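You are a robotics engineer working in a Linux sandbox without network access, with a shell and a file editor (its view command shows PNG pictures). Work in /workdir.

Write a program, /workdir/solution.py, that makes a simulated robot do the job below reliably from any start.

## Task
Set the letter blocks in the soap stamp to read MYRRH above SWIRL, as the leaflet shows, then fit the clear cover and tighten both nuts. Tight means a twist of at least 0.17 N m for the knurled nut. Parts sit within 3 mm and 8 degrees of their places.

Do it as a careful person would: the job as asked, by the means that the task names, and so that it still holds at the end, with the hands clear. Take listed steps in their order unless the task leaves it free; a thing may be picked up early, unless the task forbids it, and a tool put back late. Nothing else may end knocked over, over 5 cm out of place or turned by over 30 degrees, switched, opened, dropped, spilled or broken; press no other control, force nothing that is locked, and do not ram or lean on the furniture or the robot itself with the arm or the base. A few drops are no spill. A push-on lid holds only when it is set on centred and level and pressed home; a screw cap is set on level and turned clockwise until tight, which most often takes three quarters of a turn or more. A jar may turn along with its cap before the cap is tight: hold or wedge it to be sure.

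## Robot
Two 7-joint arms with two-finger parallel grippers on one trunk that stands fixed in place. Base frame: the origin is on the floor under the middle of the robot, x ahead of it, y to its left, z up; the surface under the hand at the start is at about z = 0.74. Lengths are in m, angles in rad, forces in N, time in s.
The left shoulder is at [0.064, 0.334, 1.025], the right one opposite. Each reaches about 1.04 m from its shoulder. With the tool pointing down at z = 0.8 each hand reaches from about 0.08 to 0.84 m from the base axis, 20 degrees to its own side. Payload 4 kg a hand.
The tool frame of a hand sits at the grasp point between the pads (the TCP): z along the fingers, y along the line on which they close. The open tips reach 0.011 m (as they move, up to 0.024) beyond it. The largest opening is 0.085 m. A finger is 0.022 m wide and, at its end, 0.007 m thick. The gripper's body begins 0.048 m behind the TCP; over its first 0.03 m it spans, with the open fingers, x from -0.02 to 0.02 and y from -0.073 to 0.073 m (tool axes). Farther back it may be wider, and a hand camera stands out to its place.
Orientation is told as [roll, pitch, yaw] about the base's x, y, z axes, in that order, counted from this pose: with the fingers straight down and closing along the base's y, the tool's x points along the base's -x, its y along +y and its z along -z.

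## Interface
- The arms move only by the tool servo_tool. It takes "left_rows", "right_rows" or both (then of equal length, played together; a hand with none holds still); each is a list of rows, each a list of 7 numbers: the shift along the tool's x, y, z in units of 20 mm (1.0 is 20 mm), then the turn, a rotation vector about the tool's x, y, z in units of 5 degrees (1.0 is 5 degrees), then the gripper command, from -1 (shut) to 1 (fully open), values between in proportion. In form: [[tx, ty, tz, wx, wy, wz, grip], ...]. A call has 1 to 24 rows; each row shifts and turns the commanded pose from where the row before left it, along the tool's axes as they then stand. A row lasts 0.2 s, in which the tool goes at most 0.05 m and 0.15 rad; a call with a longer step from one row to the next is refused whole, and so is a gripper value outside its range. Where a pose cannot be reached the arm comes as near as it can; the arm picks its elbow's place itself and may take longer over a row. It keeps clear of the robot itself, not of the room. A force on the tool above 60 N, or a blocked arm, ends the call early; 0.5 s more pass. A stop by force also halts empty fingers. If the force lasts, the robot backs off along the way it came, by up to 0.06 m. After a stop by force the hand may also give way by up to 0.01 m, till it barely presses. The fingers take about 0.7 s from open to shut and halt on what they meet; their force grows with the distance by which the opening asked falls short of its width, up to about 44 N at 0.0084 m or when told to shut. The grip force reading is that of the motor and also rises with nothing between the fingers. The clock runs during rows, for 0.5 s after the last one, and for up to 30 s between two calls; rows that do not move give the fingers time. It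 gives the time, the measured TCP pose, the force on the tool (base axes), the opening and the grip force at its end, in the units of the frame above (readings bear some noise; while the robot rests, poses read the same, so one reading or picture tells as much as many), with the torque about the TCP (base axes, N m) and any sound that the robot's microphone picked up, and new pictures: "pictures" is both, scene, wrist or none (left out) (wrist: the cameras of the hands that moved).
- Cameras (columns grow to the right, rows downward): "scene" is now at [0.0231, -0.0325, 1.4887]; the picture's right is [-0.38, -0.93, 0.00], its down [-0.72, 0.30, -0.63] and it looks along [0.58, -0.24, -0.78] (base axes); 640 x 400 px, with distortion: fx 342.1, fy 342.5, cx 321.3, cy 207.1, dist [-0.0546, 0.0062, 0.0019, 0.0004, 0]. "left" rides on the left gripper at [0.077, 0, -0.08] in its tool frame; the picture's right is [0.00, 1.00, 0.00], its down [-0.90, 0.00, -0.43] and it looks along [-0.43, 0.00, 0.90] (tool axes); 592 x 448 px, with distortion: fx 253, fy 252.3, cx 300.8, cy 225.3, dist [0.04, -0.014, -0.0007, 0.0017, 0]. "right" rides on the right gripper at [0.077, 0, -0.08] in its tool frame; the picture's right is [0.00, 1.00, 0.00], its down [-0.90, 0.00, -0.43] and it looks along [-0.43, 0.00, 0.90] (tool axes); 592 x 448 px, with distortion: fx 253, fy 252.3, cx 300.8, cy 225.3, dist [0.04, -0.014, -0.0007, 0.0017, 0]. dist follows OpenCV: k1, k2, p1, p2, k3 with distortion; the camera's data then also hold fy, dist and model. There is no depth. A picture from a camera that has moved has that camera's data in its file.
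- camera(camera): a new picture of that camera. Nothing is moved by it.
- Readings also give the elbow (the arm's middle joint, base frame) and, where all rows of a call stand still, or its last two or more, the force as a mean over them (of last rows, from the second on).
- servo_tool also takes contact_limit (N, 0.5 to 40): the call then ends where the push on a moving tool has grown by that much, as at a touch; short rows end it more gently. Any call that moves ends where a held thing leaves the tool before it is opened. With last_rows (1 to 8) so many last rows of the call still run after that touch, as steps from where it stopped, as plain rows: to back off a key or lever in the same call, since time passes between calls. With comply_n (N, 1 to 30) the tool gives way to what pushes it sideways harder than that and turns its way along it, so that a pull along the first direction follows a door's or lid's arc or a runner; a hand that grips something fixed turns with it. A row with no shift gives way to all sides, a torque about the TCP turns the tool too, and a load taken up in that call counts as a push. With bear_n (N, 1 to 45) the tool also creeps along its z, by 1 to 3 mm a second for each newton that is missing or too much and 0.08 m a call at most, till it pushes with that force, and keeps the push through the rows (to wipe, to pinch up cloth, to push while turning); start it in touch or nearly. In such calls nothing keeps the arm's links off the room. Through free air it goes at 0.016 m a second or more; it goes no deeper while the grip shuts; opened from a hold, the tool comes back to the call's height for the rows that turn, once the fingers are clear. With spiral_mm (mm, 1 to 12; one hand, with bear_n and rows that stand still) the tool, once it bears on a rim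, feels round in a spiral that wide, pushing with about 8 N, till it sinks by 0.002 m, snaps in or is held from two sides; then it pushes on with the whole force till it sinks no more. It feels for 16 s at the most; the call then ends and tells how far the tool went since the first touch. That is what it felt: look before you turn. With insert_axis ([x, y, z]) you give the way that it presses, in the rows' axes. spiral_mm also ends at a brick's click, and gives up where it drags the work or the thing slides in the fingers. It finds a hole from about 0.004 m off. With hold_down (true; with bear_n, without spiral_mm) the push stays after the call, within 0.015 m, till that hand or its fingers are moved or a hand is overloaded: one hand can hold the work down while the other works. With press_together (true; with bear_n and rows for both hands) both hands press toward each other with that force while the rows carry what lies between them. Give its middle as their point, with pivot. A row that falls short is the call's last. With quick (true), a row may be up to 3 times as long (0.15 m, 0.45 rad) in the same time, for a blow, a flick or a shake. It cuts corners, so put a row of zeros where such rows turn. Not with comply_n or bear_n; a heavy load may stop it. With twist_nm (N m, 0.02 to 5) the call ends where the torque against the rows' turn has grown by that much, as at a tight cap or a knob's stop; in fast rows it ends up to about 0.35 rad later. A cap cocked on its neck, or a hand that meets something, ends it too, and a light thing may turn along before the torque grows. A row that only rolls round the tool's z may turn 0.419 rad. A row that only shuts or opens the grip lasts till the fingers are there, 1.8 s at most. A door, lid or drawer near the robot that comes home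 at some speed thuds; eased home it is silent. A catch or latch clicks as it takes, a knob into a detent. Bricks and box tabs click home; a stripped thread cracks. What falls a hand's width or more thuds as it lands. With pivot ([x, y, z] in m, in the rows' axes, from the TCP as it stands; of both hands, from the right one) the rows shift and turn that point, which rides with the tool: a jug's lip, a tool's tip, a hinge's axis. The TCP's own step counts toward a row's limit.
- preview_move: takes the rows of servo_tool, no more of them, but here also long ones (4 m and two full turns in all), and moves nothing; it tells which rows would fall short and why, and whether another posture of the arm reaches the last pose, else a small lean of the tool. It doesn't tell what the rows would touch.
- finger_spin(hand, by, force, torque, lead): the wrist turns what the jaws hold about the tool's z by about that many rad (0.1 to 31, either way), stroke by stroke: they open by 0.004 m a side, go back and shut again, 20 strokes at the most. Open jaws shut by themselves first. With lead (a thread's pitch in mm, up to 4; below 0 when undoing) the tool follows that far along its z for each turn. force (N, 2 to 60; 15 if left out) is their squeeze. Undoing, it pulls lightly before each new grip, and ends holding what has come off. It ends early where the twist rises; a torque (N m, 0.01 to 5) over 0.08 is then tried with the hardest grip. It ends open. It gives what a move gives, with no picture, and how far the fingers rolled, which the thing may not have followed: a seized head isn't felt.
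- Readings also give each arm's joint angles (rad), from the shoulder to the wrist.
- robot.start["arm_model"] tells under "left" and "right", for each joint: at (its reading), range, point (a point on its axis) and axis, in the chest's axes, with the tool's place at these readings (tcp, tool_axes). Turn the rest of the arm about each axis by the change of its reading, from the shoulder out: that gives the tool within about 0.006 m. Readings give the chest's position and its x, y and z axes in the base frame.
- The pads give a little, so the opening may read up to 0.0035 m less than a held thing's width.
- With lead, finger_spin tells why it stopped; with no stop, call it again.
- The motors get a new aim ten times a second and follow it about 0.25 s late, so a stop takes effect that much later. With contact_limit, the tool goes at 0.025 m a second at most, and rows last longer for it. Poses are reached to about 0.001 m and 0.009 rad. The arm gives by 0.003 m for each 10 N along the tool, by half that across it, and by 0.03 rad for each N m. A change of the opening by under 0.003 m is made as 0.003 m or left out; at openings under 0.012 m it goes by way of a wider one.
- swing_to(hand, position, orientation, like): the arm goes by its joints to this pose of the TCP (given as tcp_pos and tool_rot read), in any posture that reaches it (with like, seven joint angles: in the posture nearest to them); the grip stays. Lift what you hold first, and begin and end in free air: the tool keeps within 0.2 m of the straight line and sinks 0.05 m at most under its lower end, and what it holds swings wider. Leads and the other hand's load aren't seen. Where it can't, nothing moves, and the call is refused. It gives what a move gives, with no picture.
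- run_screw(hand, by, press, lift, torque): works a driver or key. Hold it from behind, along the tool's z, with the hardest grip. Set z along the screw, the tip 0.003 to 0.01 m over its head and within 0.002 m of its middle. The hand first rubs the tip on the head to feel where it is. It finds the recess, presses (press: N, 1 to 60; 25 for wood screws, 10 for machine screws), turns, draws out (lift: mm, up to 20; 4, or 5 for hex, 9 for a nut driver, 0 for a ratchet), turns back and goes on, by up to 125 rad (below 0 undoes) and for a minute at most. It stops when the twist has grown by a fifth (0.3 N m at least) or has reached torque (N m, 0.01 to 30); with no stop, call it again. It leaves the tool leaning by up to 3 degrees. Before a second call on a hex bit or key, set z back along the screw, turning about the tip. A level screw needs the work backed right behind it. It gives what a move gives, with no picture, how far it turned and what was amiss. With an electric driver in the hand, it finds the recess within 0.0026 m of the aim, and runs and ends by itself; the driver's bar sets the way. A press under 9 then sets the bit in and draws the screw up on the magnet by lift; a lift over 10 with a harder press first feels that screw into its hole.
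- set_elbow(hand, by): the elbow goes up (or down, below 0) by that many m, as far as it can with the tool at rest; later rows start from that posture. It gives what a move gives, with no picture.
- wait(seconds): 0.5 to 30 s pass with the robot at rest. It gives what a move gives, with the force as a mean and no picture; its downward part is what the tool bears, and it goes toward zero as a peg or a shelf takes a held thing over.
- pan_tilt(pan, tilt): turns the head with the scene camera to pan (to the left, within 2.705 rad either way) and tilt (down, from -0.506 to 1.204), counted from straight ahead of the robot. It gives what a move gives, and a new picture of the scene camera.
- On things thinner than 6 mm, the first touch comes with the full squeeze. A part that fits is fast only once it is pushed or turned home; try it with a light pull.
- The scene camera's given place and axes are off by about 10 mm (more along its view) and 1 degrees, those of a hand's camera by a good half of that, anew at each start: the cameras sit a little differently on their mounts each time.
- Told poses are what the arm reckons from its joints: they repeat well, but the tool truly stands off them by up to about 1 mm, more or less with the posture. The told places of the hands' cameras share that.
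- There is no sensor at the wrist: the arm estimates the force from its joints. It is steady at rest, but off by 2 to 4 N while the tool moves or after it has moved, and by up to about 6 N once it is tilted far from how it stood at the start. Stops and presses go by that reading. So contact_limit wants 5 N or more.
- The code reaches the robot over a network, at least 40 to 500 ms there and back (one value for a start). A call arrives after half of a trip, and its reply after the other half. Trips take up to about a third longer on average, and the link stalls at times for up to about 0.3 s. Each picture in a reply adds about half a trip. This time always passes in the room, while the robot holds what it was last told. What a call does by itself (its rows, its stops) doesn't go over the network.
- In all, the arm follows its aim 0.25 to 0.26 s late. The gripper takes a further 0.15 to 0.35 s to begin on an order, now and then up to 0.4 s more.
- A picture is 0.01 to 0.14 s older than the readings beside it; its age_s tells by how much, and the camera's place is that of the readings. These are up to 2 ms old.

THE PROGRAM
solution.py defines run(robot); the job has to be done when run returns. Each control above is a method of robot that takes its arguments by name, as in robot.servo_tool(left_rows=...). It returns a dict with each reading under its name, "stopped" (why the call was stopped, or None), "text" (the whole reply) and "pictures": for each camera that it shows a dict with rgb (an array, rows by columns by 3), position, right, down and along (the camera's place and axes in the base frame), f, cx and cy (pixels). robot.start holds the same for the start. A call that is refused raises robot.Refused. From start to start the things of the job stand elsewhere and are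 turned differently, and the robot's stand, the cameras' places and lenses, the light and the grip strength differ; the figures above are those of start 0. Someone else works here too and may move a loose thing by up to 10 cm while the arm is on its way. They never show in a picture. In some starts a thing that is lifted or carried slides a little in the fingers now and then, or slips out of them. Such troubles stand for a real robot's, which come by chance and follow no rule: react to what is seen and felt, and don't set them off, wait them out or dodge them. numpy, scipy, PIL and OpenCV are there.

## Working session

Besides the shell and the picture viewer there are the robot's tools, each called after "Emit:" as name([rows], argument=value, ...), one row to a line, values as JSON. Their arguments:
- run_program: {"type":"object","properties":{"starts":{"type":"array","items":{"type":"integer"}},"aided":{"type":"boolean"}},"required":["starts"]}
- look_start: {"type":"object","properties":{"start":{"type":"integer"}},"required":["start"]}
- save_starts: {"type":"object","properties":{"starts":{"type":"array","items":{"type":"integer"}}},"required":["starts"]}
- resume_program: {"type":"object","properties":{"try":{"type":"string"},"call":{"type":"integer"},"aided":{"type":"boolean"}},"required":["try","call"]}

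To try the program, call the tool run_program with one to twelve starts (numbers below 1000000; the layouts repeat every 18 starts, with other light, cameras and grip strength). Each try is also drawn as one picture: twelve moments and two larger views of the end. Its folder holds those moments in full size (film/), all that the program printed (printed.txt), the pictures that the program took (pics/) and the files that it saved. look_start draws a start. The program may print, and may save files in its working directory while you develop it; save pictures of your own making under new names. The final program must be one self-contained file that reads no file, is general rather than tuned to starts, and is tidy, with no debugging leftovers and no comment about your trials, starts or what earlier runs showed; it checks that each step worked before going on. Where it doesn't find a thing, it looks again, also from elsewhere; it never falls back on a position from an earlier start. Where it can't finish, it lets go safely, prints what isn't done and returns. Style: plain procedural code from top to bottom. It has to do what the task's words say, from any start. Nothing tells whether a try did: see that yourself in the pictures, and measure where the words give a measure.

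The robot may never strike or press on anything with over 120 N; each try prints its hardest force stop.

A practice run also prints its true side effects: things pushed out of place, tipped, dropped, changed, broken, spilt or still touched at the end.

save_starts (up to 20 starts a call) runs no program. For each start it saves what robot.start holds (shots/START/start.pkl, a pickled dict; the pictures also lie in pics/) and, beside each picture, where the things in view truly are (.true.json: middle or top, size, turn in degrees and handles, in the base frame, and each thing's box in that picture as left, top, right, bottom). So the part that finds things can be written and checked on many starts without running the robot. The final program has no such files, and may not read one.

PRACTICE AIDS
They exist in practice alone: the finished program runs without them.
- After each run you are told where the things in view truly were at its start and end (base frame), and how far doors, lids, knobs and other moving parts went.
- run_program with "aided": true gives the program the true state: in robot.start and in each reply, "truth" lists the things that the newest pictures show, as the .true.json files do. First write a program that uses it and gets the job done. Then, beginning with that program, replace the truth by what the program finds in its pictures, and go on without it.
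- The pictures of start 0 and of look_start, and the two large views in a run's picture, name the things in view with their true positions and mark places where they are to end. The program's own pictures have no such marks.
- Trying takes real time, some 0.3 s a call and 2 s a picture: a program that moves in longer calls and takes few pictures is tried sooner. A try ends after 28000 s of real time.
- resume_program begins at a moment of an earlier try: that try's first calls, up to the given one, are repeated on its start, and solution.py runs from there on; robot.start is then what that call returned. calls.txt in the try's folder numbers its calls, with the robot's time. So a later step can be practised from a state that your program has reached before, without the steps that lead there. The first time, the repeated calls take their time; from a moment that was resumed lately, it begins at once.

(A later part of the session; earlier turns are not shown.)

```bash
cd /workdir && cat src/p2.py src/p3.py
```

```text
# ---------------------------------------------------------------- pictures

def aim_view(view, mount_error):
    """The view with the camera where it truly sits, given its error on the mount."""
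    position, axes = view["told"]
    turn = Rotation.from_rotvec(mount_error[3:]).as_matrix()
    return {**view, "position": position + axes @ mount_error[:3], "axes": axes @ turn}


def make_view(picture, blinds):
    """A picture with its camera and the solids that block its sight; the bare table is 1 in each colour."""
    told_axes = np.stack([picture["right"], picture["down"], picture["along"]], 1)
    view = aim_view({"rgb": picture["rgb"].astype(np.float32), "blinds": blinds,
                     "told": (np.array(picture["position"]), Rotation.from_matrix(told_axes).as_matrix()),
                     "focal": np.array([picture["f"], picture["fy"]]),
                     "centre": np.array([picture["cx"], picture["cy"]]),
                     "dist": np.array(picture["dist"], float)}, state.mount_error)
    pixels = project(view, plane_grid(0.24, 0.42, 0.004) + [0.55, -0.3, TABLE]).reshape(-1, 2)
    pixels = pixels[in_picture(view, pixels)].astype(int)
    colours = view["rgb"][pixels[:, 1], pixels[:, 0]] if len(pixels) > 200 else view["rgb"].reshape(-1, 3)
    light = colours.mean(1)
    grey = (np.ptp(colours, axis=1) < 0.25 * light) & (light > 0.5 * np.percentile(light, 80))
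    view["rgb"] /= np.median(colours[grey] if grey.any() else colours, axis=0).clip(1)
    return view


def look():
    blinds = [to_base(tool_place(), solid) for solid in finger_solids(opening())]
    if flat_distance(tool_place("left")[0], tool_place()[0]) < 0.2:
        blinds += [to_base(tool_place("left"), solid) for solid in finger_solids(opening("left"))]
    if state.load:
        solids = [to_base(tool_place(), solid) for solid in state.load.solids]
        blinds += solids[:1] if state.load.thing.kind == "cover" else solids
    return make_view(state.robot.camera(camera="right")["pictures"]["right"], blinds)


def project(view, points):
    local = (np.asarray(points) - view["position"]) @ view["axes"]
    depth = np.maximum(local[..., 2], 0.005)
    x, y = local[..., 0] / depth, local[..., 1] / depth
    k1, k2, p1, p2, k3 = view["dist"]
    r2 = np.minimum(x * x + y * y, 3.0)
    radial = 1 + r2 * (k1 + r2 * (k2 + r2 * k3))
    bent = np.stack([x * radial + 2 * p1 * x * y + p2 * (r2 + 2 * x * x),
                     y * radial + 2 * p2 * x * y + p1 * (r2 + 2 * y * y)], -1)
    return bent * view["focal"] + view["centre"]


def on_level(view, pixel, z):
    """Where the ray through this pixel meets the level z."""
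    bent = (np.asarray(pixel, float) - view["centre"]) / view["focal"]
    straight = cv2.undistortPoints(bent.reshape(1, 1, 2), np.eye(3), view["dist"]).ravel()
    ray = view["axes"] @ np.r_[straight, 1.0]
    return view["position"] + ray * (z - view["position"][2]) / min(ray[2], -0.05)


def in_picture(view, pixels, margin=2):
    rows, columns = view["rgb"].shape[:2]
    return ((pixels >= margin) & (pixels <= np.array([columns, rows]) - 1 - margin)).all(-1)


def sample(image, pixels):
    return map_coordinates(image, [pixels[..., 1], pixels[..., 0]], order=1, mode="nearest")


def plane_grid(half_length, half_width, cell):
    """Points of the local x-y plane, as the pixels of a picture with x to the right and y up."""
    columns, rows = round(half_length / cell), round(half_width / cell)
    x, y = np.meshgrid(np.arange(-columns, columns + 1), np.arange(rows, -rows - 1, -1))
    return np.stack([x, y, 0 * x], -1) * cell


def rectify(view, image, points):
    pixels = project(view, points).astype(np.float32)
    return cv2.remap(image, pixels[..., 0], pixels[..., 1], cv2.INTER_LINEAR)


def smooth(image, sigma):
    return cv2.GaussianBlur(image.astype(np.float32), (0, 0), sigma)


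def tealness(view):
    red, green, blue = cv2.split(view["rgb"])
    return smooth((green + blue) / 2 - red, 0.7)


def materials(view):
    """For each material, how much each pixel looks like it, from 0 to 1."""
    if "materials" not in view:
        red, green, blue = cv2.split(smooth(view["rgb"], 0.8))
        light = (red + green + blue) / 3
        warm, ruddy = (red - blue) / (light + 0.1), (red - green) / (light + 0.1)
        grey = ramp(-np.abs(warm), -0.09, -0.05) * ramp(light, 0.45, 0.6) + 1e-3
        relative = light * smooth(grey, 18) / smooth(grey * light, 18).clip(1e-4)
        wood = ramp(ruddy, 0.12, 0.3) * ramp(warm, 0.2, 0.4)
        sallow = ramp(warm - 1.2 * ruddy, 0.03, 0.09) * ramp(warm, 0.07, 0.15) * ramp(light, 0.2, 0.3)
        bright = ramp(relative, 1.12, 1.28) * ramp(warm, -0.01, 0.02)
        view["materials"] = {
            "teal": ramp(-warm, 0.15, 0.35) * ramp(light, 0.1, 0.2),
            "wood": wood,
            "cream": np.maximum(sallow, bright) * ramp(-ruddy, -0.16, -0.1),
            "paper": ramp(light, 1.0, 1.2) * ramp(warm, 0.0, 0.03) * ramp(-warm, -0.2, -0.14)}
    return view["materials"]


def ramp(values, low, high):
    return ((values - low) / (high - low)).clip(0, 1)


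def finger_solids(width):
    """Convex pieces, in the tool frame, that enclose the fingers."""
    tip, inner = tip_reach(width), width / 2
    pad = box((-0.0115, 0.0115), (inner, inner + 0.009), (tip - 0.038, tip))
    link = np.vstack([box((-0.016, 0.016), (inner, inner + 0.024), (tip - 0.05, tip - 0.033)),
                      box((-0.02, 0.02), (0.003, 0.075), (-0.06,))])
    return [pad, link, pad * [1, -1, 1], link * [1, -1, 1]]


def solids_mask(view, solids, grow=0):
    """The pixels that these convex solids cover."""
    mask = np.zeros(view["rgb"].shape[:2], np.uint8)
    for solid in solids:
        corners = np.round(project(view, solid).clip(-3000, 3000) * 8).astype(np.int32)
        cv2.fillConvexPoly(mask, cv2.convexHull(corners), 1, shift=3)
    return cv2.dilate(mask, np.ones((2 * grow + 1,) * 2, np.uint8))


def hidden_mask(view, solids=()):
    """The pixels behind the fingers, their load or these solids."""
    return solids_mask(view, view["blinds"], 4) | solids_mask(view, solids, 2)


# ---------------------------------------------------------------- fitting outlines to edges

def polygon_marks(corners, spacing, gap=0.0):
    """Points along a closed polygon, gap away from its corners, and its direction at each."""
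    points, directions = [], []
    for first, second in zip(corners, np.roll(corners, -1, axis=0)):
        length = np.linalg.norm(second - first)
        count = max(1, round((length - 2 * gap) / spacing))
        along = gap + (np.arange(count) + 0.5) / count * (length - 2 * gap)
        points.append(first + along[:, None] * (second - first) / length)
        directions.append(np.tile((second - first) / length, (count, 1)))
    return np.vstack(points), np.vstack(directions)


def rectangle(length, width):
    return np.array([[1, 1, 0], [-1, 1, 0], [-1, -1, 0], [1, -1, 0]]) * [length / 2, width / 2, 0]


def join_marks(marks):
    return tuple(np.vstack(part) for part in zip(*marks))


def find_edges(view, image, place, marks, reach, hidden, least_step):
    """For each visible mark, the steepest rise toward its left within reach pixels.

    Gives the marks that have one, its pixel and the normal there, and how many were visible.
    """
    points, directions = marks
    pixels = project(view, to_base(place, points))
    tangents = project(view, to_base(place, points + 1e-4 * directions)) - pixels
    normals = tangents[:, ::-1] * [1, -1] / np.linalg.norm(tangents, axis=1, keepdims=True).clip(1e-9)
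    visible = in_picture(view, pixels, reach + 2) & (sample(hidden, pixels) == 0)
    offsets = np.arange(-reach - 0.75, reach + 0.76, 0.25)
    profiles = sample(image, pixels[:, None] + offsets[:, None] * normals[:, None])
    slopes = profiles[:, 6:] - profiles[:, :-6]
    best = slopes.argmax(1)
    found = visible & (best > 0) & (best < slopes.shape[1] - 1) & (slopes.max(1) > least_step)
    near = np.abs(np.arange(slopes.shape[1]) - best[:, None]) <= 4
    weights = (slopes - 0.7 * slopes.max(1, keepdims=True)).clip(0) * near + 1e-12
    shifts = weights @ offsets[3:-3] / weights.sum(1)
    seen = pixels + shifts[:, None] * normals
    return (points[found], seen[found], normals[found]), int(visible.sum())


def edge_errors(view, place, edges):
    points, seen, normals = edges
    return ((project(view, to_base(place, points)) - seen) * normals).sum(1)


def solve(errors, guess, scale=0.4):
    return least_squares(errors, guess, loss="soft_l1", f_scale=scale, x_scale="jac", max_nfev=30).x


# ---------------------------------------------------------------- the stamp body

def block_solids(place):
    head = box((-HEAD_LENGTH / 2, HEAD_LENGTH / 2), (-HEAD_WIDTH / 2, HEAD_WIDTH / 2), (0, -HEAD_HEIGHT))
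    shank = box((-SHANK_LENGTH / 2, SHANK_LENGTH / 2), (-SHANK_WIDTH / 2, SHANK_WIDTH / 2),
                (-HEAD_HEIGHT, -SHANK_END))
    return [to_base(place, head), to_base(place, shank)]


def seat_place(body, slot):
    return to_base(body, SOCKETS[slot] + HEAD_HEIGHT * UP), body[1]


def cover_place(body):
    return raised(body, COVER_SEAT)


def nut_place(body, end, height=NUT_SEAT):
    return to_base(body, STUDS[end] + height * UP), body[1]


def body_marks():
    socket = rectangle(SOCKET_LENGTH, SOCKET_WIDTH)[::-1]
    marks = [polygon_marks(socket + SOCKETS[slot], 2.5 * MM, 1.5 * MM)
             for slot in range(len(TEXT)) if slot not in state.filled]
    return join_marks(marks + [polygon_marks(rectangle(BODY_LENGTH, BODY_WIDTH), 3 * MM, 3 * MM)])


def body_slab(body):
    return to_base(body, box((-BODY_LENGTH / 2, BODY_LENGTH / 2), (-BODY_WIDTH / 2, BODY_WIDTH / 2), (0, -12 * MM)))


def body_solids(body):
    """What stands up from the body's top face and cannot be seen through."""
    solids = [block_solids(seat_place(body, slot))[0] for slot in state.filled]
    for stud in STUDS:
        solids.append(to_base(body, stud + drum(7.5 * MM, (0, COLLAR_HEIGHT), 12)))
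        solids.append(to_base(body, stud + drum(3 * MM, (COLLAR_HEIGHT, STUD_HEIGHT), 8)))
    if state.covered:
        solids.append(cover_solids(cover_place(body))[0])
    return solids + [nut_solids(nut_place(body, end))[0] for end in state.nutted]


def fit_body(view, guess):
    """Refines the body's place on its edges. Gives the place, the share that fits, and the edges."""
    teal, marks = tealness(view), body_marks()
    values = np.r_[guess[0], heading(guess[1][:, 0])]
    height_weight = 1e5 if state.calibrated else 1.0
    for reach in (5, 3, 2, 1.5):
        body = level_place(*values)
        hidden = hidden_mask(view, body_solids(body))
        edges, visible = find_edges(view, teal, body, marks, reach, hidden, 0.02)
        if len(edges[0]) < 30:
            return guess, 0.0, edges
        values = solve(lambda v: np.r_[edge_errors(view, level_place(*v), edges),
                                       height_weight * (v[2] - guess[0][2])], values)
    body = level_place(*values)
    return body, (np.abs(edge_errors(view, body, edges)) < 0.8).sum() / visible, edges


# ---------------------------------------------------------------- matching shapes

def peak_offset(before, peak, after):
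    """Where a parabola through three evenly spaced values peaks, from the middle one."""
    bend = before - 2 * peak + after
    return float(np.clip((before - after) / (2 * bend), -0.5, 0.5)) if bend < 0 else 0.0


def best_match(view, image, pattern, guess, reach, turns, cell):
    """Shifts and turns a pattern on its level. Gives the best correlation and the place for it.

    pattern(place) draws the thing as seen from above in its own axes, with pixels of size cell.
    """
    results = []
    for turn in turns:
        place = guess[0], about_z(turn) @ guess[1]
        drawing = pattern(place)
        steps = round(reach / cell)
        grid = plane_grid((drawing.shape[1] // 2 + steps) * cell, (drawing.shape[0] // 2 + steps) * cell, cell)
        scores = cv2.matchTemplate(rectify(view, image, to_base(place, grid)), drawing, cv2.TM_CCOEFF_NORMED)
        row, column = np.unravel_index(scores.argmax(), scores.shape)
        padded = np.pad(scores, 1, mode="reflect")
        x = column - steps + peak_offset(*padded[row + 1, column:column + 3])
        y = steps - row - peak_offset(*padded[row:row + 3, column + 1])
        results.append((float(scores.max()), to_base(place, [x * cell, y * cell, 0])))
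    scores = [score for score, _ in results]
    best = int(np.argmax(scores))
    between = peak_offset(*scores[best - 1:best + 2]) if 0 < best < len(turns) - 1 else 0.0
    turn = np.interp(best + between, range(len(turns)), turns)
    return scores[best], (results[best][1], about_z(turn) @ guess[1])


def silhouette(view, place, parts, half_length, half_width, cell):
    """Convex parts, each with its shade, drawn where the camera sees them on the level of place."""
    canvas = np.zeros(plane_grid(half_length, half_width, cell).shape[:2], np.uint8)
    middle = np.array(canvas.shape[::-1]) // 2
    eye = to_local(place, view["position"])
    for solid, shade in parts:
        rays = to_local(place, solid) - eye
        flat = eye[:2] - rays[:, :2] * eye[2] / np.minimum(rays[:, 2:], -0.01)
        corners = np.round((flat * [1, -1] / cell + middle) * 16).astype(np.int32)
        cv2.fillConvexPoly(canvas, cv2.convexHull(corners), 255 * shade, cv2.LINE_AA, 4)
    return smooth(canvas / 255, 1.0)


def patches(view, material, level, least_area, most_area):
    """The middles, on this level, of the patches of a material that have such an area."""
    cell = 1.5 * MM
    below = np.r_[on_level(view, view["centre"] - [0, 60], level)[:2], level]
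    half = min(0.32, 1.3 * (view["position"][2] - level))
    grid = plane_grid(half, half, cell) + below
    image = materials(view)[material] * (1 - hidden_mask(view))
    mask = (rectify(view, image, grid) > 0.5).astype(np.uint8)
    mask = cv2.morphologyEx(cv2.morphologyEx(mask, cv2.MORPH_CLOSE, np.ones((3, 3), np.uint8)),
                            cv2.MORPH_OPEN, np.ones((3, 3), np.uint8))
    _, _, stats, middles = cv2.connectedComponentsWithStats(mask)
    found = [grid[round(y), round(x)] for (x, y), area in zip(middles[1:], stats[1:, 4] * cell ** 2)
             if least_area < area < most_area]
    return [point for point in found if not behind_leaflet(view, point)]


def fully_seen(view, solids):
    """Whether these solids lie within the picture, and not behind the fingers."""
    inside = in_picture(view, project(view, np.vstack(solids))).all()
    return inside and not (solids_mask(view, solids) & hidden_mask(view)).any()


# ---------------------------------------------------------------- the leaflets

def paper_rim(view):
    """Points of the table's level along the lower rim of the paper that hangs into the picture."""
    paper = cv2.morphologyEx((materials(view)["paper"] > 0.5).astype(np.uint8), cv2.MORPH_CLOSE,
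                             np.ones((7, 7), np.uint8))
    _, labels, stats, _ = cv2.connectedComponentsWithStats(paper)
    paper = np.isin(labels, 1 + np.flatnonzero((stats[1:, 1] < 3) & (stats[1:, 4] > 400)))
    rim = [on_level(view, (column, np.flatnonzero(paper[:, column])[-1] + 1), TABLE)
           for column in range(0, paper.shape[1], 2) if paper[:, column].any()]
    return [point for point in rim if abs(point[1] - view["position"][1]) < 0.27]


def find_leaflets(views):
    """Each leaflet as the place of the middle of its foot, with x outward, and its half length."""
    points, leaflets = np.array([point for view in views for point in paper_rim(view)]), []
    while len(points) > 12:
        lines = []
        for angle in np.radians(np.arange(-12, 12.1, 0.5)):
            depths = points @ about_z(angle)[:, 0]
            near = np.abs(depths[:, None] - depths) < 3 * MM
            lines.append((near.sum(1).max(), angle, near[near.sum(1).argmax()]))
        _, angle, on_line = max(lines, key=lambda line: line[0])
        local = points @ about_z(angle)
        along = np.sort(local[on_line, 1])
        run = max(np.split(along, np.flatnonzero(np.diff(along) > 0.05) + 1), key=len)
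        if len(run) < 12 or run[-1] - run[0] < 0.03:
            break
        middle = about_z(angle) @ [np.median(local[on_line, 0]), (run[0] + run[-1]) / 2, TABLE]
        leaflets.append(((middle, about_z(angle)), (run[-1] - run[0]) / 2))
        points = points[(local[:, 1] < run[0] - 0.09) | (local[:, 1] > run[-1] + 0.09)]
    return leaflets


def leaflet_clearance(points):
    """How far each point stays from the leaning leaflets; below 0 it lies behind one."""
    clearance = np.ones(len(points))
    for foot, half_length in state.leaflets:
        x, y, z = to_local(foot, points).T
        ahead = z * math.sin(LEAFLET_LEAN) - x * math.cos(LEAFLET_LEAN)
        clearance = np.minimum(clearance, np.maximum(ahead, np.abs(y) - half_length))
    return clearance


def behind_leaflet(view, point):
    """Whether the ray to this point meets a leaflet, so that what it shows is only printed."""
    ray = (point - view["position"]) * (view["position"][2] - TABLE) / (view["position"][2] - point[2])
    return (leaflet_clearance(view["position"] + np.linspace(0, 1, 30)[:, None] * ray) < 0).any()


# ---------------------------------------------------------------- finding the body, and the camera by it

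def body_parts(body):
    sockets = [to_base(body, rectangle(SOCKET_LENGTH, SOCKET_WIDTH) + socket) for socket in SOCKETS]
    return [(body_slab(body), 1)] + [(solid, 0) for solid in sockets + body_solids(body)]


def match_body(view, guess, reach, turns):
    """Looks for the body around a guess. Gives its place, the share of its edges that fit, and these."""
    teal = materials(view)["teal"]
    for cell, reach, turns in ((2 * MM, reach, turns), (1 * MM, 4 * MM, range(-6, 7, 2))):
        _, guess = best_match(view, teal, lambda place: silhouette(
            view, place, body_parts(place), 0.088, 0.052, cell), guess, reach, np.radians(turns), cell)
    return fit_body(view, right_way_round(view, guess))


def right_way_round(view, body):
    """The body's two ends are alike: the blocks that are set tell which is which, else its last place."""
    def fitness(place):
        reads = [match_face(view, seat_place(place, slot), TEXT[slot], 2 * MM, [0])[0] for slot in state.filled]
        kept = place[1][:, 0] @ state.body[1][:, 0] > 0 if state.body else 0
        return sum(read > 0.78 for read in reads) + kept / 2

    return max((body, (body[0], about_z(math.pi) @ body[1])), key=fitness)


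def find_body(views):
    """The body's place in the view that shows it best, or None."""
    best, most = None, 50
    for view in views:
        for point in patches(view, "teal", TABLE + BODY_HEIGHT, 0.002, 0.02):
            body, share, edges = match_body(view, (point, np.eye(3)), 0.03, range(0, 360 if state.filled else 180, 8))
            if share > 0.45 and share * len(edges[0]) > most:
                best, most = body, share * len(edges[0])
    return best


def calibrate(views, body):
    """The camera's error on its mount and the body's place that best explain these views of it."""
    fits = [match_body(view, body, 0.02, range(-9, 10, 3)) for view in views]
    seen = [(view, edges) for view, (_, share, edges) in zip(views, fits) if share > 0.5]
    if len(seen) < 3:
        return None

    def errors(values):
        place = level_place(*values[6:])
        parts = [edge_errors(aim_view(view, values[:6]), place, edges) for view, edges in seen]
        return np.concatenate(parts + [values[:3] / 0.006, values[3:6] / 0.01,
                                       [(values[8] - TABLE - BODY_HEIGHT) / 0.0003]])

    values = solve(errors, np.r_[state.mount_error, body[0], heading(body[1][:, 0])], scale=1.0)
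    return values[:6], level_place(*values[6:]), float(np.median(np.abs(errors(values))))
```

```bash
cd /workdir && cat src/p4.py src/p5.py
```

```text
# ---------------------------------------------------------------- finding blocks, nuts and the cover

@functools.lru_cache(maxsize=None)
def face_drawing(letters, blur):
    """A block's top with the mean of these letters over the red bar, blurred by tenths of a millimetre."""
    face = np.ones((161, 131, 3), np.float32)
    for letter in letters:
        ink = np.zeros(face.shape[:2], np.uint8)
        stroke = np.array(STROKES[letter]) * [10, -10] + [65, 80]
        cv2.polylines(ink, [np.round(stroke).astype(np.int32)], False, 1, 15)
        face -= 0.72 * ink[..., None] / len(letters)
    face[139:156, 13:118] = [0.67, 0.25, 0.23]
    return cv2.GaussianBlur(face, (0, 0), blur, borderType=cv2.BORDER_REPLICATE)[::5, ::5].copy()


def match_face(view, guess, letters, reach, turns):
    blur = round(0.9 * np.linalg.norm(guess[0] - view["position"]) / view["focal"][0] / (0.1 * MM))
    return best_match(view, view["rgb"], lambda _: face_drawing(letters, blur), guess, reach,
                      np.radians(turns), 0.5 * MM)


def read_block(view, guess):
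    """The upright block near this place, or None."""
    score, place = match_face(view, guess, "".join(STROKES), 2.5 * MM, range(-12, 13, 6))
    if score < 0.45:
        return None
    letter = max(STROKES, key=lambda letter: match_face(view, place, letter, 1.5 * MM, (-4, 0, 4))[0])
    score, place = match_face(view, place, letter, 1.5 * MM, range(-8, 9, 2))
    return SimpleNamespace(kind="block", letter=letter, place=place, score=score) if score > 0.82 else None


def small_spots(view, image, level, least, most_area):
    """The small spots where the image stands out by more than least: middle and heading of each."""
    image = cv2.morphologyEx(smooth(image, 0.8), cv2.MORPH_TOPHAT, np.ones((17, 17), np.uint8))
    mask = image > np.maximum(least, 0.55 * cv2.dilate(image, np.ones((5, 5), np.uint8)))
    _, labels, stats, middles = cv2.connectedComponentsWithStats((mask & (hidden_mask(view) == 0)).astype(np.uint8))
    spots = []
    for label in range(1, len(stats)):
        point = on_level(view, middles[label], level)
        pixel_size = (point - view["position"]) @ view["axes"][:, 2] / view["focal"][0]
        if stats[label, 4] >= 5 and stats[label, 4] * pixel_size ** 2 < most_area and in_range(view, point):
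            along = np.linalg.eigh(np.cov(np.nonzero(labels == label)[::-1]))[1][:, 1]
            spots.append((point, heading(on_level(view, middles[label] + along, level) - point)))
    return spots


def in_range(view, point):
    """Whether the camera is near enough and steep enough over this point to tell what stands there."""
    height = view["position"][2] - point[2]
    return flat_distance(point, view["position"]) < min(1.15 * height, 0.22) and not behind_leaflet(view, point)


def find_upright_blocks(view):
    red, green, _ = cv2.split(view["rgb"])
    redness = (red - green).clip(0) / cv2.dilate(smooth(green, 1), np.ones((7, 7), np.uint8)).clip(0.5)
    blocks = []
    for bar, yaw in small_spots(view, redness, TABLE + BLOCK_HEIGHT, 0.09, 70 * MM ** 2):
        for axes in (about_z(yaw), about_z(yaw + math.pi)):
            blocks.append(read_block(view, (bar + BAR_OFFSET * axes[:, 1], axes)))
    return strongest([block for block in blocks if block])


def strongest(things):
    """Of things that claim the same spot, only the one that matches best."""
    kept = []
    for thing in sorted(things, key=lambda thing: -thing.score):
        if all(flat_distance(thing.place[0], other.place[0]) > 12 * MM for other in kept):
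            kept.append(thing)
    return kept


def nut_solids(place):
    return [to_base(place, drum(NUT_RADIUS, (0, -KNURL_HEIGHT))),
            to_base(place, drum(BOSS_RADIUS, (-KNURL_HEIGHT, -NUT_HEIGHT)))]


def match_nut(view, guess, reach):
    """The nut near this place, or None. It is told by its plain grey top with the black bore."""
    bore = smooth(np.linalg.norm(plane_grid(7 * MM, 7 * MM, 0.25 * MM), axis=2) > BORE_RADIUS, 3)
    score, place = best_match(view, view["rgb"].mean(2), lambda _: bore, guess, reach, [0], 0.25 * MM)
    ring, middle = (rectify(view, view["rgb"], to_base(place, [drum(radius, (0,))]))[0] for radius in (9 * MM, MM))
    plain = np.ptp(ring.mean(0)) < 0.15 * ring.mean() and ring.mean(1).std() < 0.15 * ring.mean()
    if score < 0.87 or not plain or middle.mean() > 0.6 * ring.mean():
        return None
    return SimpleNamespace(kind="nut", letter="", place=place, score=score)


def find_nuts(view):
    darkness = -np.log(view["rgb"].mean(2) + 0.15)
    nuts = [match_nut(view, (bore, np.eye(3)), 3 * MM)
            for bore, _ in small_spots(view, darkness, TABLE + NUT_HEIGHT, 0.35, 80 * MM ** 2)]
    return strongest([nut for nut in nuts if nut])


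def cover_solids(place):
    """The handle with its rounded edges, and the plate."""
    half, round_off = np.array([HANDLE_LENGTH, HANDLE_WIDTH, HANDLE_HEIGHT]) / 2, 2 * MM
    handle = np.vstack([box(*np.outer(half - round_off * (1 - axis), [-1, 1])) for axis in np.eye(3)])
    plate = box((-COVER_LENGTH / 2, COVER_LENGTH / 2), (-COVER_WIDTH / 2, COVER_WIDTH / 2), (0, -COVER_THICKNESS))
    return [to_base(place, handle + half * UP), to_base(place, plate)]


def fit_plate(view, guess):
    """Refines the cover's place on the faint outline of its plate; None if that does not show."""
    tint, hidden = smooth(tealness(view), 0.8), hidden_mask(view, cover_solids(guess)[:1])
    points, directions = polygon_marks(rectangle(COVER_LENGTH, COVER_WIDTH), 3 * MM, 3 * MM)
    facing = ((to_local(guess, view["position"]) - points) * np.cross(directions, UP)).sum(1) > 0
    marks = points - COVER_THICKNESS * facing[:, None] * UP, directions
    cover = guess
    for reach in (10, 6, 3, 2):
        edges, visible = find_edges(view, tint, cover, marks, reach, hidden, 0.008)
        if len(edges[0]) < 30:
            return None
        x, y, yaw = solve(lambda v: np.r_[edge_errors(view, level_place(v[0], v[1], guess[0][2], v[2]), edges),
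                                          (v[:2] - guess[0][:2]) / MM],
                          np.r_[cover[0][:2], heading(cover[1][:, 0])])
        cover = level_place(x, y, guess[0][2], yaw)
    return cover if (np.abs(edge_errors(view, cover, edges)) < 1).sum() > 0.4 * visible else None


def match_cover(view, guess, reach, turns):
    """The cover near this place, or None. It is told by its wooden handle."""
    for cell, reach, turns in ((1.5 * MM, reach, turns), (0.5 * MM, 3 * MM, range(-9, 10, 3))):
        score, guess = best_match(view, materials(view)["wood"], lambda place: silhouette(
            view, place, [(cover_solids(place)[0], 1)], 0.045, 0.036, cell), guess, reach, np.radians(turns), cell)
    place = fit_plate(view, guess) if score > 0.8 else None
    return SimpleNamespace(kind="cover", letter="", place=place, score=score) if place else None


def find_covers(view):
    covers = [match_cover(view, (point - HANDLE_HEIGHT / 2 * UP, np.eye(3)), 6 * MM, range(0, 180, 10))
              for point in patches(view, "wood", TABLE + COVER_THICKNESS + HANDLE_HEIGHT / 2, 3e-4, 2e-3)
              if in_range(view, point)]
    return [cover for cover in covers if cover]


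def fallen_solids(place, rest):
    """A block whose head has its middle at this level place, resting on its face, side or top."""
    axes = place[1] @ RESTS[rest]
    return block_solids((place[0] + HEAD_HEIGHT / 2 * axes[:, 2], axes))


def fallen_size(rest):
    """The extent of a fallen block's head along the axes of its level place."""
    return np.abs(RESTS[rest]) @ [HEAD_LENGTH, HEAD_WIDTH, HEAD_HEIGHT]


def match_fallen(view, point, floor):
    """The block that lies on this floor near the point, or stands on its head there; or None."""
    cream, matches = materials(view)["cream"], []
    for rest in RESTS:
        guess = np.r_[point[:2], floor + fallen_size(rest)[2] / 2], np.eye(3)
        for cell, reach, turns in ((1.5 * MM, 9 * MM, range(0, 360, 15)), (0.5 * MM, 2 * MM, range(-12, 13, 3))):
            score, guess = best_match(view, cream, lambda place: silhouette(
                view, place, [(solid, 1) for solid in fallen_solids(place, rest)], 0.03, 0.024, cell),
                guess, reach, np.radians(turns), cell)
        matches.append(SimpleNamespace(kind="fallen", letter="", place=guess, score=score, rest=rest))
    best = max(matches, key=lambda match: match.score)
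    return best if best.score > 0.7 else None


def find_fallen_blocks(view, known_solids):
    """The blocks in sight on the table that lie, or stand on their heads, apart from what is known."""
    known, blocks = solids_mask(view, known_solids, 2), []
    for point in patches(view, "cream", TABLE + 10 * MM, 1.5e-4, 1.3e-3):
        if in_sight(view, point) and not sample(known, project(view, [point]))[0]:
            blocks.append(match_fallen(view, point, TABLE))
    return [block for block in blocks if block]


def in_sight(view, point):
    """Whether a block or nut at this point of the table would show in this view."""
    foot = np.r_[point[:2], TABLE]
    return (in_range(view, foot + 1.3 * BLOCK_HEIGHT * UP) and flat_distance(foot, view["position"]) < 0.19
            and fully_seen(view, [foot + drum(17 * MM, (0, BLOCK_HEIGHT), 8)]))


def solids_of(thing):
    if thing.kind == "fallen":
        return fallen_solids(thing.place, thing.rest)
    if thing.kind == "body":
        return [body_slab(thing.place)] + body_solids(thing.place)
    return {"nut": nut_solids, "cover": cover_solids}.get(thing.kind, block_solids)(thing.place)


# ---------------------------------------------------------------- keeping track of the table

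MAP_CELL = 2.5 * MM
MAP = plane_grid(0.36, 0.62, MAP_CELL) + [0.6, -0.3, RACK_TOP]


def stamp():
    return SimpleNamespace(kind="body", letter="", place=state.body)


def on_stamp(point):
    return state.body and (np.abs(to_local(state.body, point)[:2]) < [BODY_LENGTH / 2, BODY_WIDTH / 2]).all()


def map_cells(points):
    return np.round((np.asarray(points) - MAP[0, 0])[..., :2] * [1, -1] / MAP_CELL).astype(np.int32)


def note_racks(view):
    """Adds the wood in this view to the map, and outlines the racks: the wood that is wide enough for one."""
    in_view = (in_picture(view, project(view, MAP)) & (rectify(view, hidden_mask(view), MAP) == 0)
               & (np.linalg.norm(MAP - view["position"], axis=2) < 1.5 * (view["position"][2] - RACK_TOP)))
    state.wood[in_view] = rectify(view, materials(view)["wood"], MAP)[in_view] > 0.5
    wide = cv2.morphologyEx(state.wood, cv2.MORPH_CLOSE, np.ones((7, 7), np.uint8))
    wide = cv2.dilate(cv2.erode(wide, np.ones((19, 19), np.uint8)), np.ones((17, 17), np.uint8))
    state.racks = np.zeros_like(wide)
    for contour in cv2.findContours(wide, cv2.RETR_EXTERNAL, cv2.CHAIN_APPROX_SIMPLE)[0]:
        cv2.fillConvexPoly(state.racks, np.round(cv2.boxPoints(cv2.minAreaRect(contour))).astype(np.int32), 1)


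def on_rack(point):
    return sample(state.racks, map_cells([point]))[0] > 0


def note(view):
    """Brings the stamp's place, the racks and the loose things up to date. Gives the things in this view."""
    state.body = find_body([view]) or state.body
    note_racks(view)
    found = find_upright_blocks(view) + find_nuts(view) + find_covers(view)
    found = [thing for thing in found if not on_stamp(thing.place[0])]
    for thing in found:
        if thing.kind == "block" and (thing.letter not in TEXT or on_rack(thing.place[0])):
            thing.kind = "spare"
    things = found + [old for old in state.things if not in_sight(view, old.place[0]) and not on_stamp(old.place[0])
                      and all(flat_distance(old.place[0], new.place[0]) > 15 * MM for new in found)]
    known = [solid for thing in things + [stamp()] for solid in solids_of(thing)]
    fallen = [block for block in find_fallen_blocks(view, known) if not on_rack(block.place[0])]
    state.things = things + fallen
    return found + fallen


def obstacles(near, but):
    """Points on the tops of all that stands near this point, but for one thing."""
    heights = state.racks * np.float32(RACK_TOP)
    things = [thing for thing in state.things + [stamp()] if thing.place is not but.place]
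    for solid in sorted((solid for thing in things for solid in solids_of(thing)), key=lambda s: s[:, 2].max()):
        cv2.fillConvexPoly(heights, cv2.convexHull(map_cells(solid)), solid[:, 2].max())
    points = np.c_[MAP[heights > 0][:, :2], heights[heights > 0]]
    return np.vstack([points[np.linalg.norm(points[:, :2] - near[:2], axis=1) < 0.22], [[0, 0, 0]]])


def survey_places(second_round):
    """Tool places from which the camera sees the whole work area, the far row last."""
    rows = ((0.44, 0.0, (-0.07, -0.32, -0.57)), (0.58, 0.0, (-0.59, -0.32, -0.05)), (0.72, 0.22, (-0.04, -0.32, -0.59)))
    if second_round:
        rows = ((0.33, 0.0, (-0.1, -0.45)), (0.46, 0.0, (-0.72, -0.45, -0.2, 0.07)),
                (0.62, 0.15, (0.07, -0.2, -0.45, -0.72)), (0.76, 0.5, (-0.68, -0.45, -0.2, 0.03)))
    return [(np.array([x, y, 0.92]), tool_frame(math.pi, lean)) for x, lean, ys in rows for y in ys]


def places_over(point):
    """Tool places, the best first, that put the camera right above this point."""
    toward = heading(shoulder("right") - point)
    for lean, turn in itertools.product((0.2, 0.45), (0.0, 0.8, -0.8)):
        rotation = tool_frame(toward + turn, lean)
        yield np.r_[point[:2], TABLE + 0.21] - rotation @ [0.077, 0, -0.08], rotation


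def look_over(point):
    return look() if any(travel(place) for place in places_over(point)) else None


def search(have_it, hint):
    """Looks at the spot hinted at, then over the whole table from two sets of places, until it is found."""
    update = note if state.load is None else lambda view: setattr(state, "body", find_body([view]) or state.body)
    view = look_over(hint)
    if view:
        update(view)
    for second_round in (False, True):
        for place in sorted(survey_places(second_round), key=lambda place: flat_distance(place[0] + [0.05, 0, 0], hint)):
            if have_it():
                return True
            if travel(place):
                update(look())
    return have_it()


def calibrate_on_body():
    """Looks at the body from several sides to find how the camera sits on its mount."""
    toward, views = heading(shoulder("right") - state.body[0]), []
    for turn, lean in ((1.6, 0), (0, 0), (0, 0.45), (-1.6, 0), (1.3, 0.35), (-1.3, 0.35), (0.8, 0.2), (-0.8, 0.2)):
        rotation = tool_frame(toward + turn, lean)
        if len(views) < 5 and travel((state.body[0] - (0.09 + 0.05 * lean) * rotation[:, 2], rotation)):
            views.append(look())
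    result = calibrate(views, state.body)
    if result and result[2] < 0.5:
        state.mount_error, state.body, _ = result
        state.calibrated = True


def get_to_know_the_table():
    """Finds the leaflets and the stamp, calibrates the camera, and then notes all the loose things."""
    for attempt in range(4):
        views = [look() for place in survey_places(attempt % 2) if travel(place)]
        state.leaflets = state.leaflets or find_leaflets(views[-3:])
        state.body = find_body(views)
        if state.body:
            calibrate_on_body()
        if state.calibrated:
            body, views = state.body, [aim_view(view, state.mount_error) for view in views]
            state.leaflets = find_leaflets(views[-3:]) or state.leaflets
            for view in views:
                note(view)
            state.body = body
            return
    raise GiveUp("the stamp body was not found")
```

```bash
cd /workdir && cat src/p6.py
```

```text
# ---------------------------------------------------------------- moving about

def hand_solids(width):
    """Boxes, in the tool frame, that enclose the gripper and its camera."""
    tip, inner = tip_reach(width), width / 2
    pad = box((-0.011, 0.011), (inner, inner + 0.008), (tip - 0.038, tip))
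    return [pad, pad * [1, -1, 1],
            box((-0.016, 0.016), (-inner - 0.028, inner + 0.028), (-0.05, tip - 0.034)),
            box((-0.022, 0.022), (-0.075, 0.075), (-0.085, -0.04)),
            box((-0.056, 0.1), (-0.046, 0.046), (-0.12, -0.083))]


def box_distance(points, corners):
    return np.linalg.norm(np.maximum(corners.min(0) - points, points - corners.max(0)).clip(0), axis=1).min()


def hand_clearance(place, width, points):
    """How far the gripper at this place stays from these points and from the leaflets."""
    solids, local = hand_solids(width), to_local(place, points)
    return min([box_distance(local, solid) for solid in solids]
               + [leaflet_clearance(to_base(place, np.vstack(solids))).min()])


def outline(hand):
    """The corners, in the tool frame, of the gripper and its load."""
    load = state.load.solids if state.load and hand == "right" else []
    return np.vstack(hand_solids(opening(hand)) + load)


def hovering(place, hand="right"):
    """The place above this one at which the hand and its load are over all that stands on the table."""
    return raised(place, max(0.0, SAFE_HEIGHT - to_base(place, outline(hand))[:, 2].min()))


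def rise(hand="right"):
    if hovering(state.aim[hand], hand)[0][2] > state.aim[hand][0][2] + 2 * MM:
        glide(hovering(state.aim[hand], hand), hand, step=0.015)


def path_is_clear(hand, first, last):
    for angles in np.linspace(first, last, 14)[1:-1]:
        corners = to_base(forward_kinematics(hand, angles)[0], outline(hand))
        if corners[:, 2].min() < SAFE_HEIGHT - 6 * MM or leaflet_clearance(corners).min() < 0.012:
            return False
    return True


def travel(place, hand="right", then=()):
    """Takes the tool over the table to a place, in a posture that also suits the places that follow."""
    angles = find_posture(hand, [place, *then])
    if angles is None or leaflet_clearance(to_base(place, outline(hand))).min() < 5 * MM:
        return False
    rise(hand)
    if not path_is_clear(hand, joints(hand), angles):
        detour = find_posture(hand, [(np.array([0.5, shoulder(hand)[1], 0.96]), tool_frame(math.pi))])
        detour[6] = (joints(hand)[6] + angles[6]) / 2
        swing(hand, forward_kinematics(hand, detour)[0], detour)
    return swing(hand, place, angles)


def settle(place):
    """Takes out what the tool's place is off by after a move through free air."""
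    for _ in range(2):
        if flat_distance(tool_place()[0], place[0]) < 0.35 * MM:
            return
        state.aim["right"] = tool_place()[0], place[1]
        glide(place)


def park(hand):
    side = 1 if hand == "left" else -1
    travel((np.array([0.38, 0.3 if side > 0 else -0.42, 1.03]), tool_frame(math.pi + side * 0.0)), hand)


# ---------------------------------------------------------------- taking things and putting them down

def grip_spot(thing):
    """Where a thing is pinched, its extent along its x and y there, and the level that the tips stay over."""
    if thing.kind == "fallen":
        corners = np.vstack(fallen_solids((np.zeros(3), np.eye(3)), thing.rest))
        middle = (corners[:, 0].min() + corners[:, 0].max()) / 2
        return [middle, 0, 0], np.ptp(corners, axis=0)[:2], corners[:, 2].min()
    return {"block": ([0, 0, -5 * MM], (HEAD_LENGTH, HEAD_WIDTH), -BLOCK_HEIGHT),
            "nut": ([0, 0, -4.5 * MM], (2 * NUT_RADIUS, 2 * NUT_RADIUS), -NUT_HEIGHT),
            "cover": ([0, 0, 12.5 * MM], (HANDLE_LENGTH, HANDLE_WIDTH), 0.0),
            "body": ([0, 0, -3 * MM], (BODY_LENGTH, BODY_WIDTH), -BODY_HEIGHT)}[thing.kind]


def make_grasp(thing, turn, lean, shift=0.0):
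    """The grasp with the tool turned so against the thing, and shifted along the thing's x."""
    spot, extent, floor = grip_spot(thing)
    width = extent[1] if abs(math.sin(turn)) < 0.5 else extent[0]
    rotation = tool_frame(turn, lean)
    tip = np.array(spot) + [shift, 0, 0] + 5.5 * MM * rotation[:, 2]
    tip[2] = max(tip[2], floor + 3 * MM + 11 * MM * math.sin(lean))
    tool = within(thing.place, (tip - tip_reach(width) * rotation[:, 2], rotation))
    return SimpleNamespace(tool=tool, width=width, lean=lean, turn=turn, shift=shift,
                           opening=min(FULL_OPENING, width + (15 if width > 0.05 else 11) * MM))


def upright_grasps(thing):
    """The grasps with which a thing can be fitted. A block is taken off its middle, away from its neighbour."""
    if thing.kind == "nut":
        return [make_grasp(thing, turn, 0.0) for turn in np.arange(12) * math.pi / 6]
    shifts = {"block": [4 * MM], "body": [0.0, 0.012, -0.012, 0.024, -0.024]}.get(thing.kind, [0.0])
    return [make_grasp(thing, turn, 0.0, shift) for shift in shifts for turn in (0.0, math.pi)]


def other_grasps(thing):
    """Grasps, ever more leaning, with which a thing can be brought to a better spot."""
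    count = {"nut": 12, "body": 2}.get(thing.kind, 4)
    return [[make_grasp(thing, turn, lean) for turn in np.arange(count) * 2 * math.pi / count]
            for lean in (0.0, 0.2, 0.35, 0.5, 0.65, 0.8)]


def watch_place(grasp):
    """The tool drawn back along the fingers, from where the camera has the thing in sight."""
    rotation = grasp.tool[1]
    lowest = to_base(grasp.tool, np.vstack(hand_solids(grasp.opening)))[:, 2].min()
    return grasp.tool[0] + max(0.06, (SAFE_HEIGHT - lowest) / -rotation[2, 2]) * -rotation[:, 2], rotation


def best_grasp(thing, grasps):
    """Of the grasps that have room and are in reach, the one with the most room and the least turning."""
    points = obstacles(thing.place[0], thing)
    for grasp in grasps:
        grasp.room = hand_clearance(grasp.tool, grasp.opening, points)
    ranked = sorted(grasps, key=lambda grasp: (-round(min(grasp.room, 8 * MM), 3), abs(grasp.shift),
                                               apart(grasp.tool, tool_place())[1]))
    return next((grasp for grasp in ranked if grasp.room > 0.5 * MM and find_posture(
        "right", [watch_place(grasp), grasp.tool, raised(grasp.tool, 0.07)]) is not None), None)


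def seen_again(thing, view):
    """The thing as this view shows it, turned like before if it has like sides; None if it is not there."""
    found = note(view)
    if thing.kind == "body":
        return stamp()
    for other in found:
        if (other.kind, other.letter, getattr(other, "rest", 0)) == (thing.kind, thing.letter, getattr(thing, "rest", 0)):
            if flat_distance(other.place[0], thing.place[0]) < 0.02:
                if thing.kind == "cover" or getattr(thing, "rest", 0) == "top":
                    side = np.sign(other.place[1][:, 0] @ thing.place[1][:, 0]) or 1
                    other.place = other.place[0], other.place[1] * [side, side, 1]
                return other
    state.things = [other for other in state.things if other is not thing]
    state.lost_at = thing.place[0]
    return None


def take(thing, grasp):
    """Looks at the thing from close by, grips it and lifts it off. False if it is not where it was."""
    rise()
    set_opening(grasp.opening)
    if not travel(watch_place(grasp), then=[grasp.tool, raised(grasp.tool, 0.07)]):
        raise Mishap("the hand did not get to the part")
    planned, thing = grasp, seen_again(thing, look())
    if thing is None:
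        return False
    grasp = make_grasp(thing, planned.turn, planned.lean, planned.shift)
    distance, angle = apart(grasp.tool, planned.tool)
    if distance > 0.012 or angle > 0.2:
        return False
    glide((grasp.tool[0] - 0.025 * grasp.tool[1][:, 2], grasp.tool[1]), step=0.015)
    if not glide(grasp.tool, step=0.005, contact_limit=8):
        raise Mishap("the fingers met something on their way down")
    at_grip = tool_place()
    set_opening(0.0)
    if abs(opening() - grasp.width) > 3.5 * MM:
        raise Mishap("the fingers did not close on the part as they should")
    hold = within(inverse(grasp.tool), thing.place)
    hold[0][[0, 2]] = to_local(at_grip, thing.place[0])[[0, 2]]
    solids = solids_of(SimpleNamespace(**{**vars(thing), "place": hold}))
    state.things = [other for other in state.things if other is not thing]
    state.load = SimpleNamespace(thing=thing, hold=hold, width=opening(), solids=solids)
    return True


def tool_for(place):
    """The tool's place that brings the load to this place."""
    return within(place, inverse(state.load.hold))


def release():
    width, state.load = state.load.width, None
    set_opening(width + 8 * MM)
    rise()


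def free_spots(thing, reach, wanted=np.array([0.44, -0.28])):
    """Spots of the near part of the table with that much room all round, those near the wanted one first."""
    points = np.vstack([obstacles(np.array([0.46, y]), thing) for y in (-0.1, -0.3, -0.5)])[:, :2]
    spots = [np.array(spot) for spot in itertools.product(np.arange(0.38, 0.59, 0.02), np.arange(-0.56, -0.05, 0.02))]
    spots = [spot for spot in spots if np.linalg.norm(points - spot, axis=1).min() > reach]
    return sorted(spots, key=lambda spot: flat_distance(spot, wanted))


def put_down(height, tipping=np.eye(3), suits=lambda place: True):
    """Puts the load on a free spot, tipped so, with its origin at this height and where it suits."""
    thing = state.load.thing
    reach = 0.095 if thing.kind == "cover" else 0.045
    for spot in free_spots(thing, reach)[:40]:
        points = obstacles(spot, thing)
        places = [level_place(*spot, TABLE + height, yaw) for yaw in np.arange(12) * math.pi / 6]
        for place in sorted(places, key=lambda place: apart(tool_for((place[0], place[1] @ tipping)), tool_place())[1]):
            tool = tool_for((place[0], place[1] @ tipping))
            if hand_clearance(tool, state.load.width + 8 * MM, points) < 8 * MM or not suits(place):
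                continue
            if travel(hovering(tool), then=[tool]):
                glide(raised(tool, 0.012), step=0.008, contact_limit=6)
                glide(raised(tool, -2 * MM), step=0.002, contact_limit=6)
                release()
                view = look_over(place[0])
                if view:
                    note(view)
                return
    raise Mishap("there is no room to put the part down")


def tipping_grasp(block):
    """A steeply leaning grasp; a quarter turn about its closing line brings the block nearer to upright."""
    return make_grasp(block, 0.0, math.radians(50), 9 * MM if block.rest == "top" else 7 * MM)


def raise_block(block):
    """One step toward standing a fallen block up: tips it over, or lays it where there is room for that."""
    view = look_over(block.place[0])
    block = next((thing for thing in (note(view) if view else [block]) if thing.kind == "fallen"
                  and flat_distance(thing.place[0], block.place[0]) < 0.025), None)
    if block is None:
        return
    size = fallen_size(block.rest)
    grasp = best_grasp(block, [tipping_grasp(block)])
    if grasp and grasp.room > 4 * MM:
        if take(block, grasp):
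            put_down(size[0] / 2 if block.rest == "top" else BLOCK_HEIGHT - HEAD_HEIGHT / 2, about_y(-math.pi / 2))
        return

    def can_be_tipped(place):
        laid = SimpleNamespace(**{**vars(block), "place": place})
        grasp = best_grasp(laid, [tipping_grasp(laid)])
        return grasp and grasp.room > 10 * MM

    bring_nearer(block, can_be_tipped)


def bring_nearer(thing, suits):
    """Carries a thing, in whatever grasp reaches it, to a free spot that suits."""
    grasp = next(filter(None, (best_grasp(thing, grasps) for grasps in other_grasps(thing))), None)
    if grasp is None:
        state.things.remove(thing)
        raise Mishap("a part cannot be reached")
    if take(thing, grasp):
        put_down(-grip_spot(thing)[2] if thing.kind != "cover" else COVER_THICKNESS, suits=suits)


def in_reach(tool):
    return find_posture("right", [raised(tool, 0.065), tool]) is not None


def fitting_grasp(thing, goals):
    """A grasp with which the thing can be brought straight to one of the goals, or None."""
    grasps = [grasp for grasp in upright_grasps(thing)
              if any(in_reach(within(goal, within(inverse(thing.place), grasp.tool))) for goal in goals)]
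    return best_grasp(thing, grasps)


def fetch(kind, letter, goals):
    """Gets such a part into the fingers, held so that it can go to one of the goals."""
    def at_hand():
        parts = [thing for thing in state.things if (thing.kind, thing.letter) == (kind, letter)]
        return parts or [thing for thing in state.things if thing.kind == "fallen" and kind == "block"]

    for _ in range(16):
        if not at_hand() and not search(at_hand, state.body[0] if state.lost_at is None else state.lost_at):
            raise GiveUp(f"no {letter} {kind} was found")
        thing = min(at_hand(), key=lambda thing: flat_distance(thing.place[0], state.body[0]))
        if thing.kind == "fallen":
            raise_block(thing)
            continue
        grasp = fitting_grasp(thing, goals)
        if grasp is None:
            bring_nearer(thing, lambda place: fitting_grasp(SimpleNamespace(**{**vars(thing), "place": place}), goals))
        elif take(thing, grasp):
            return
    raise Mishap("the part could not be taken")
```

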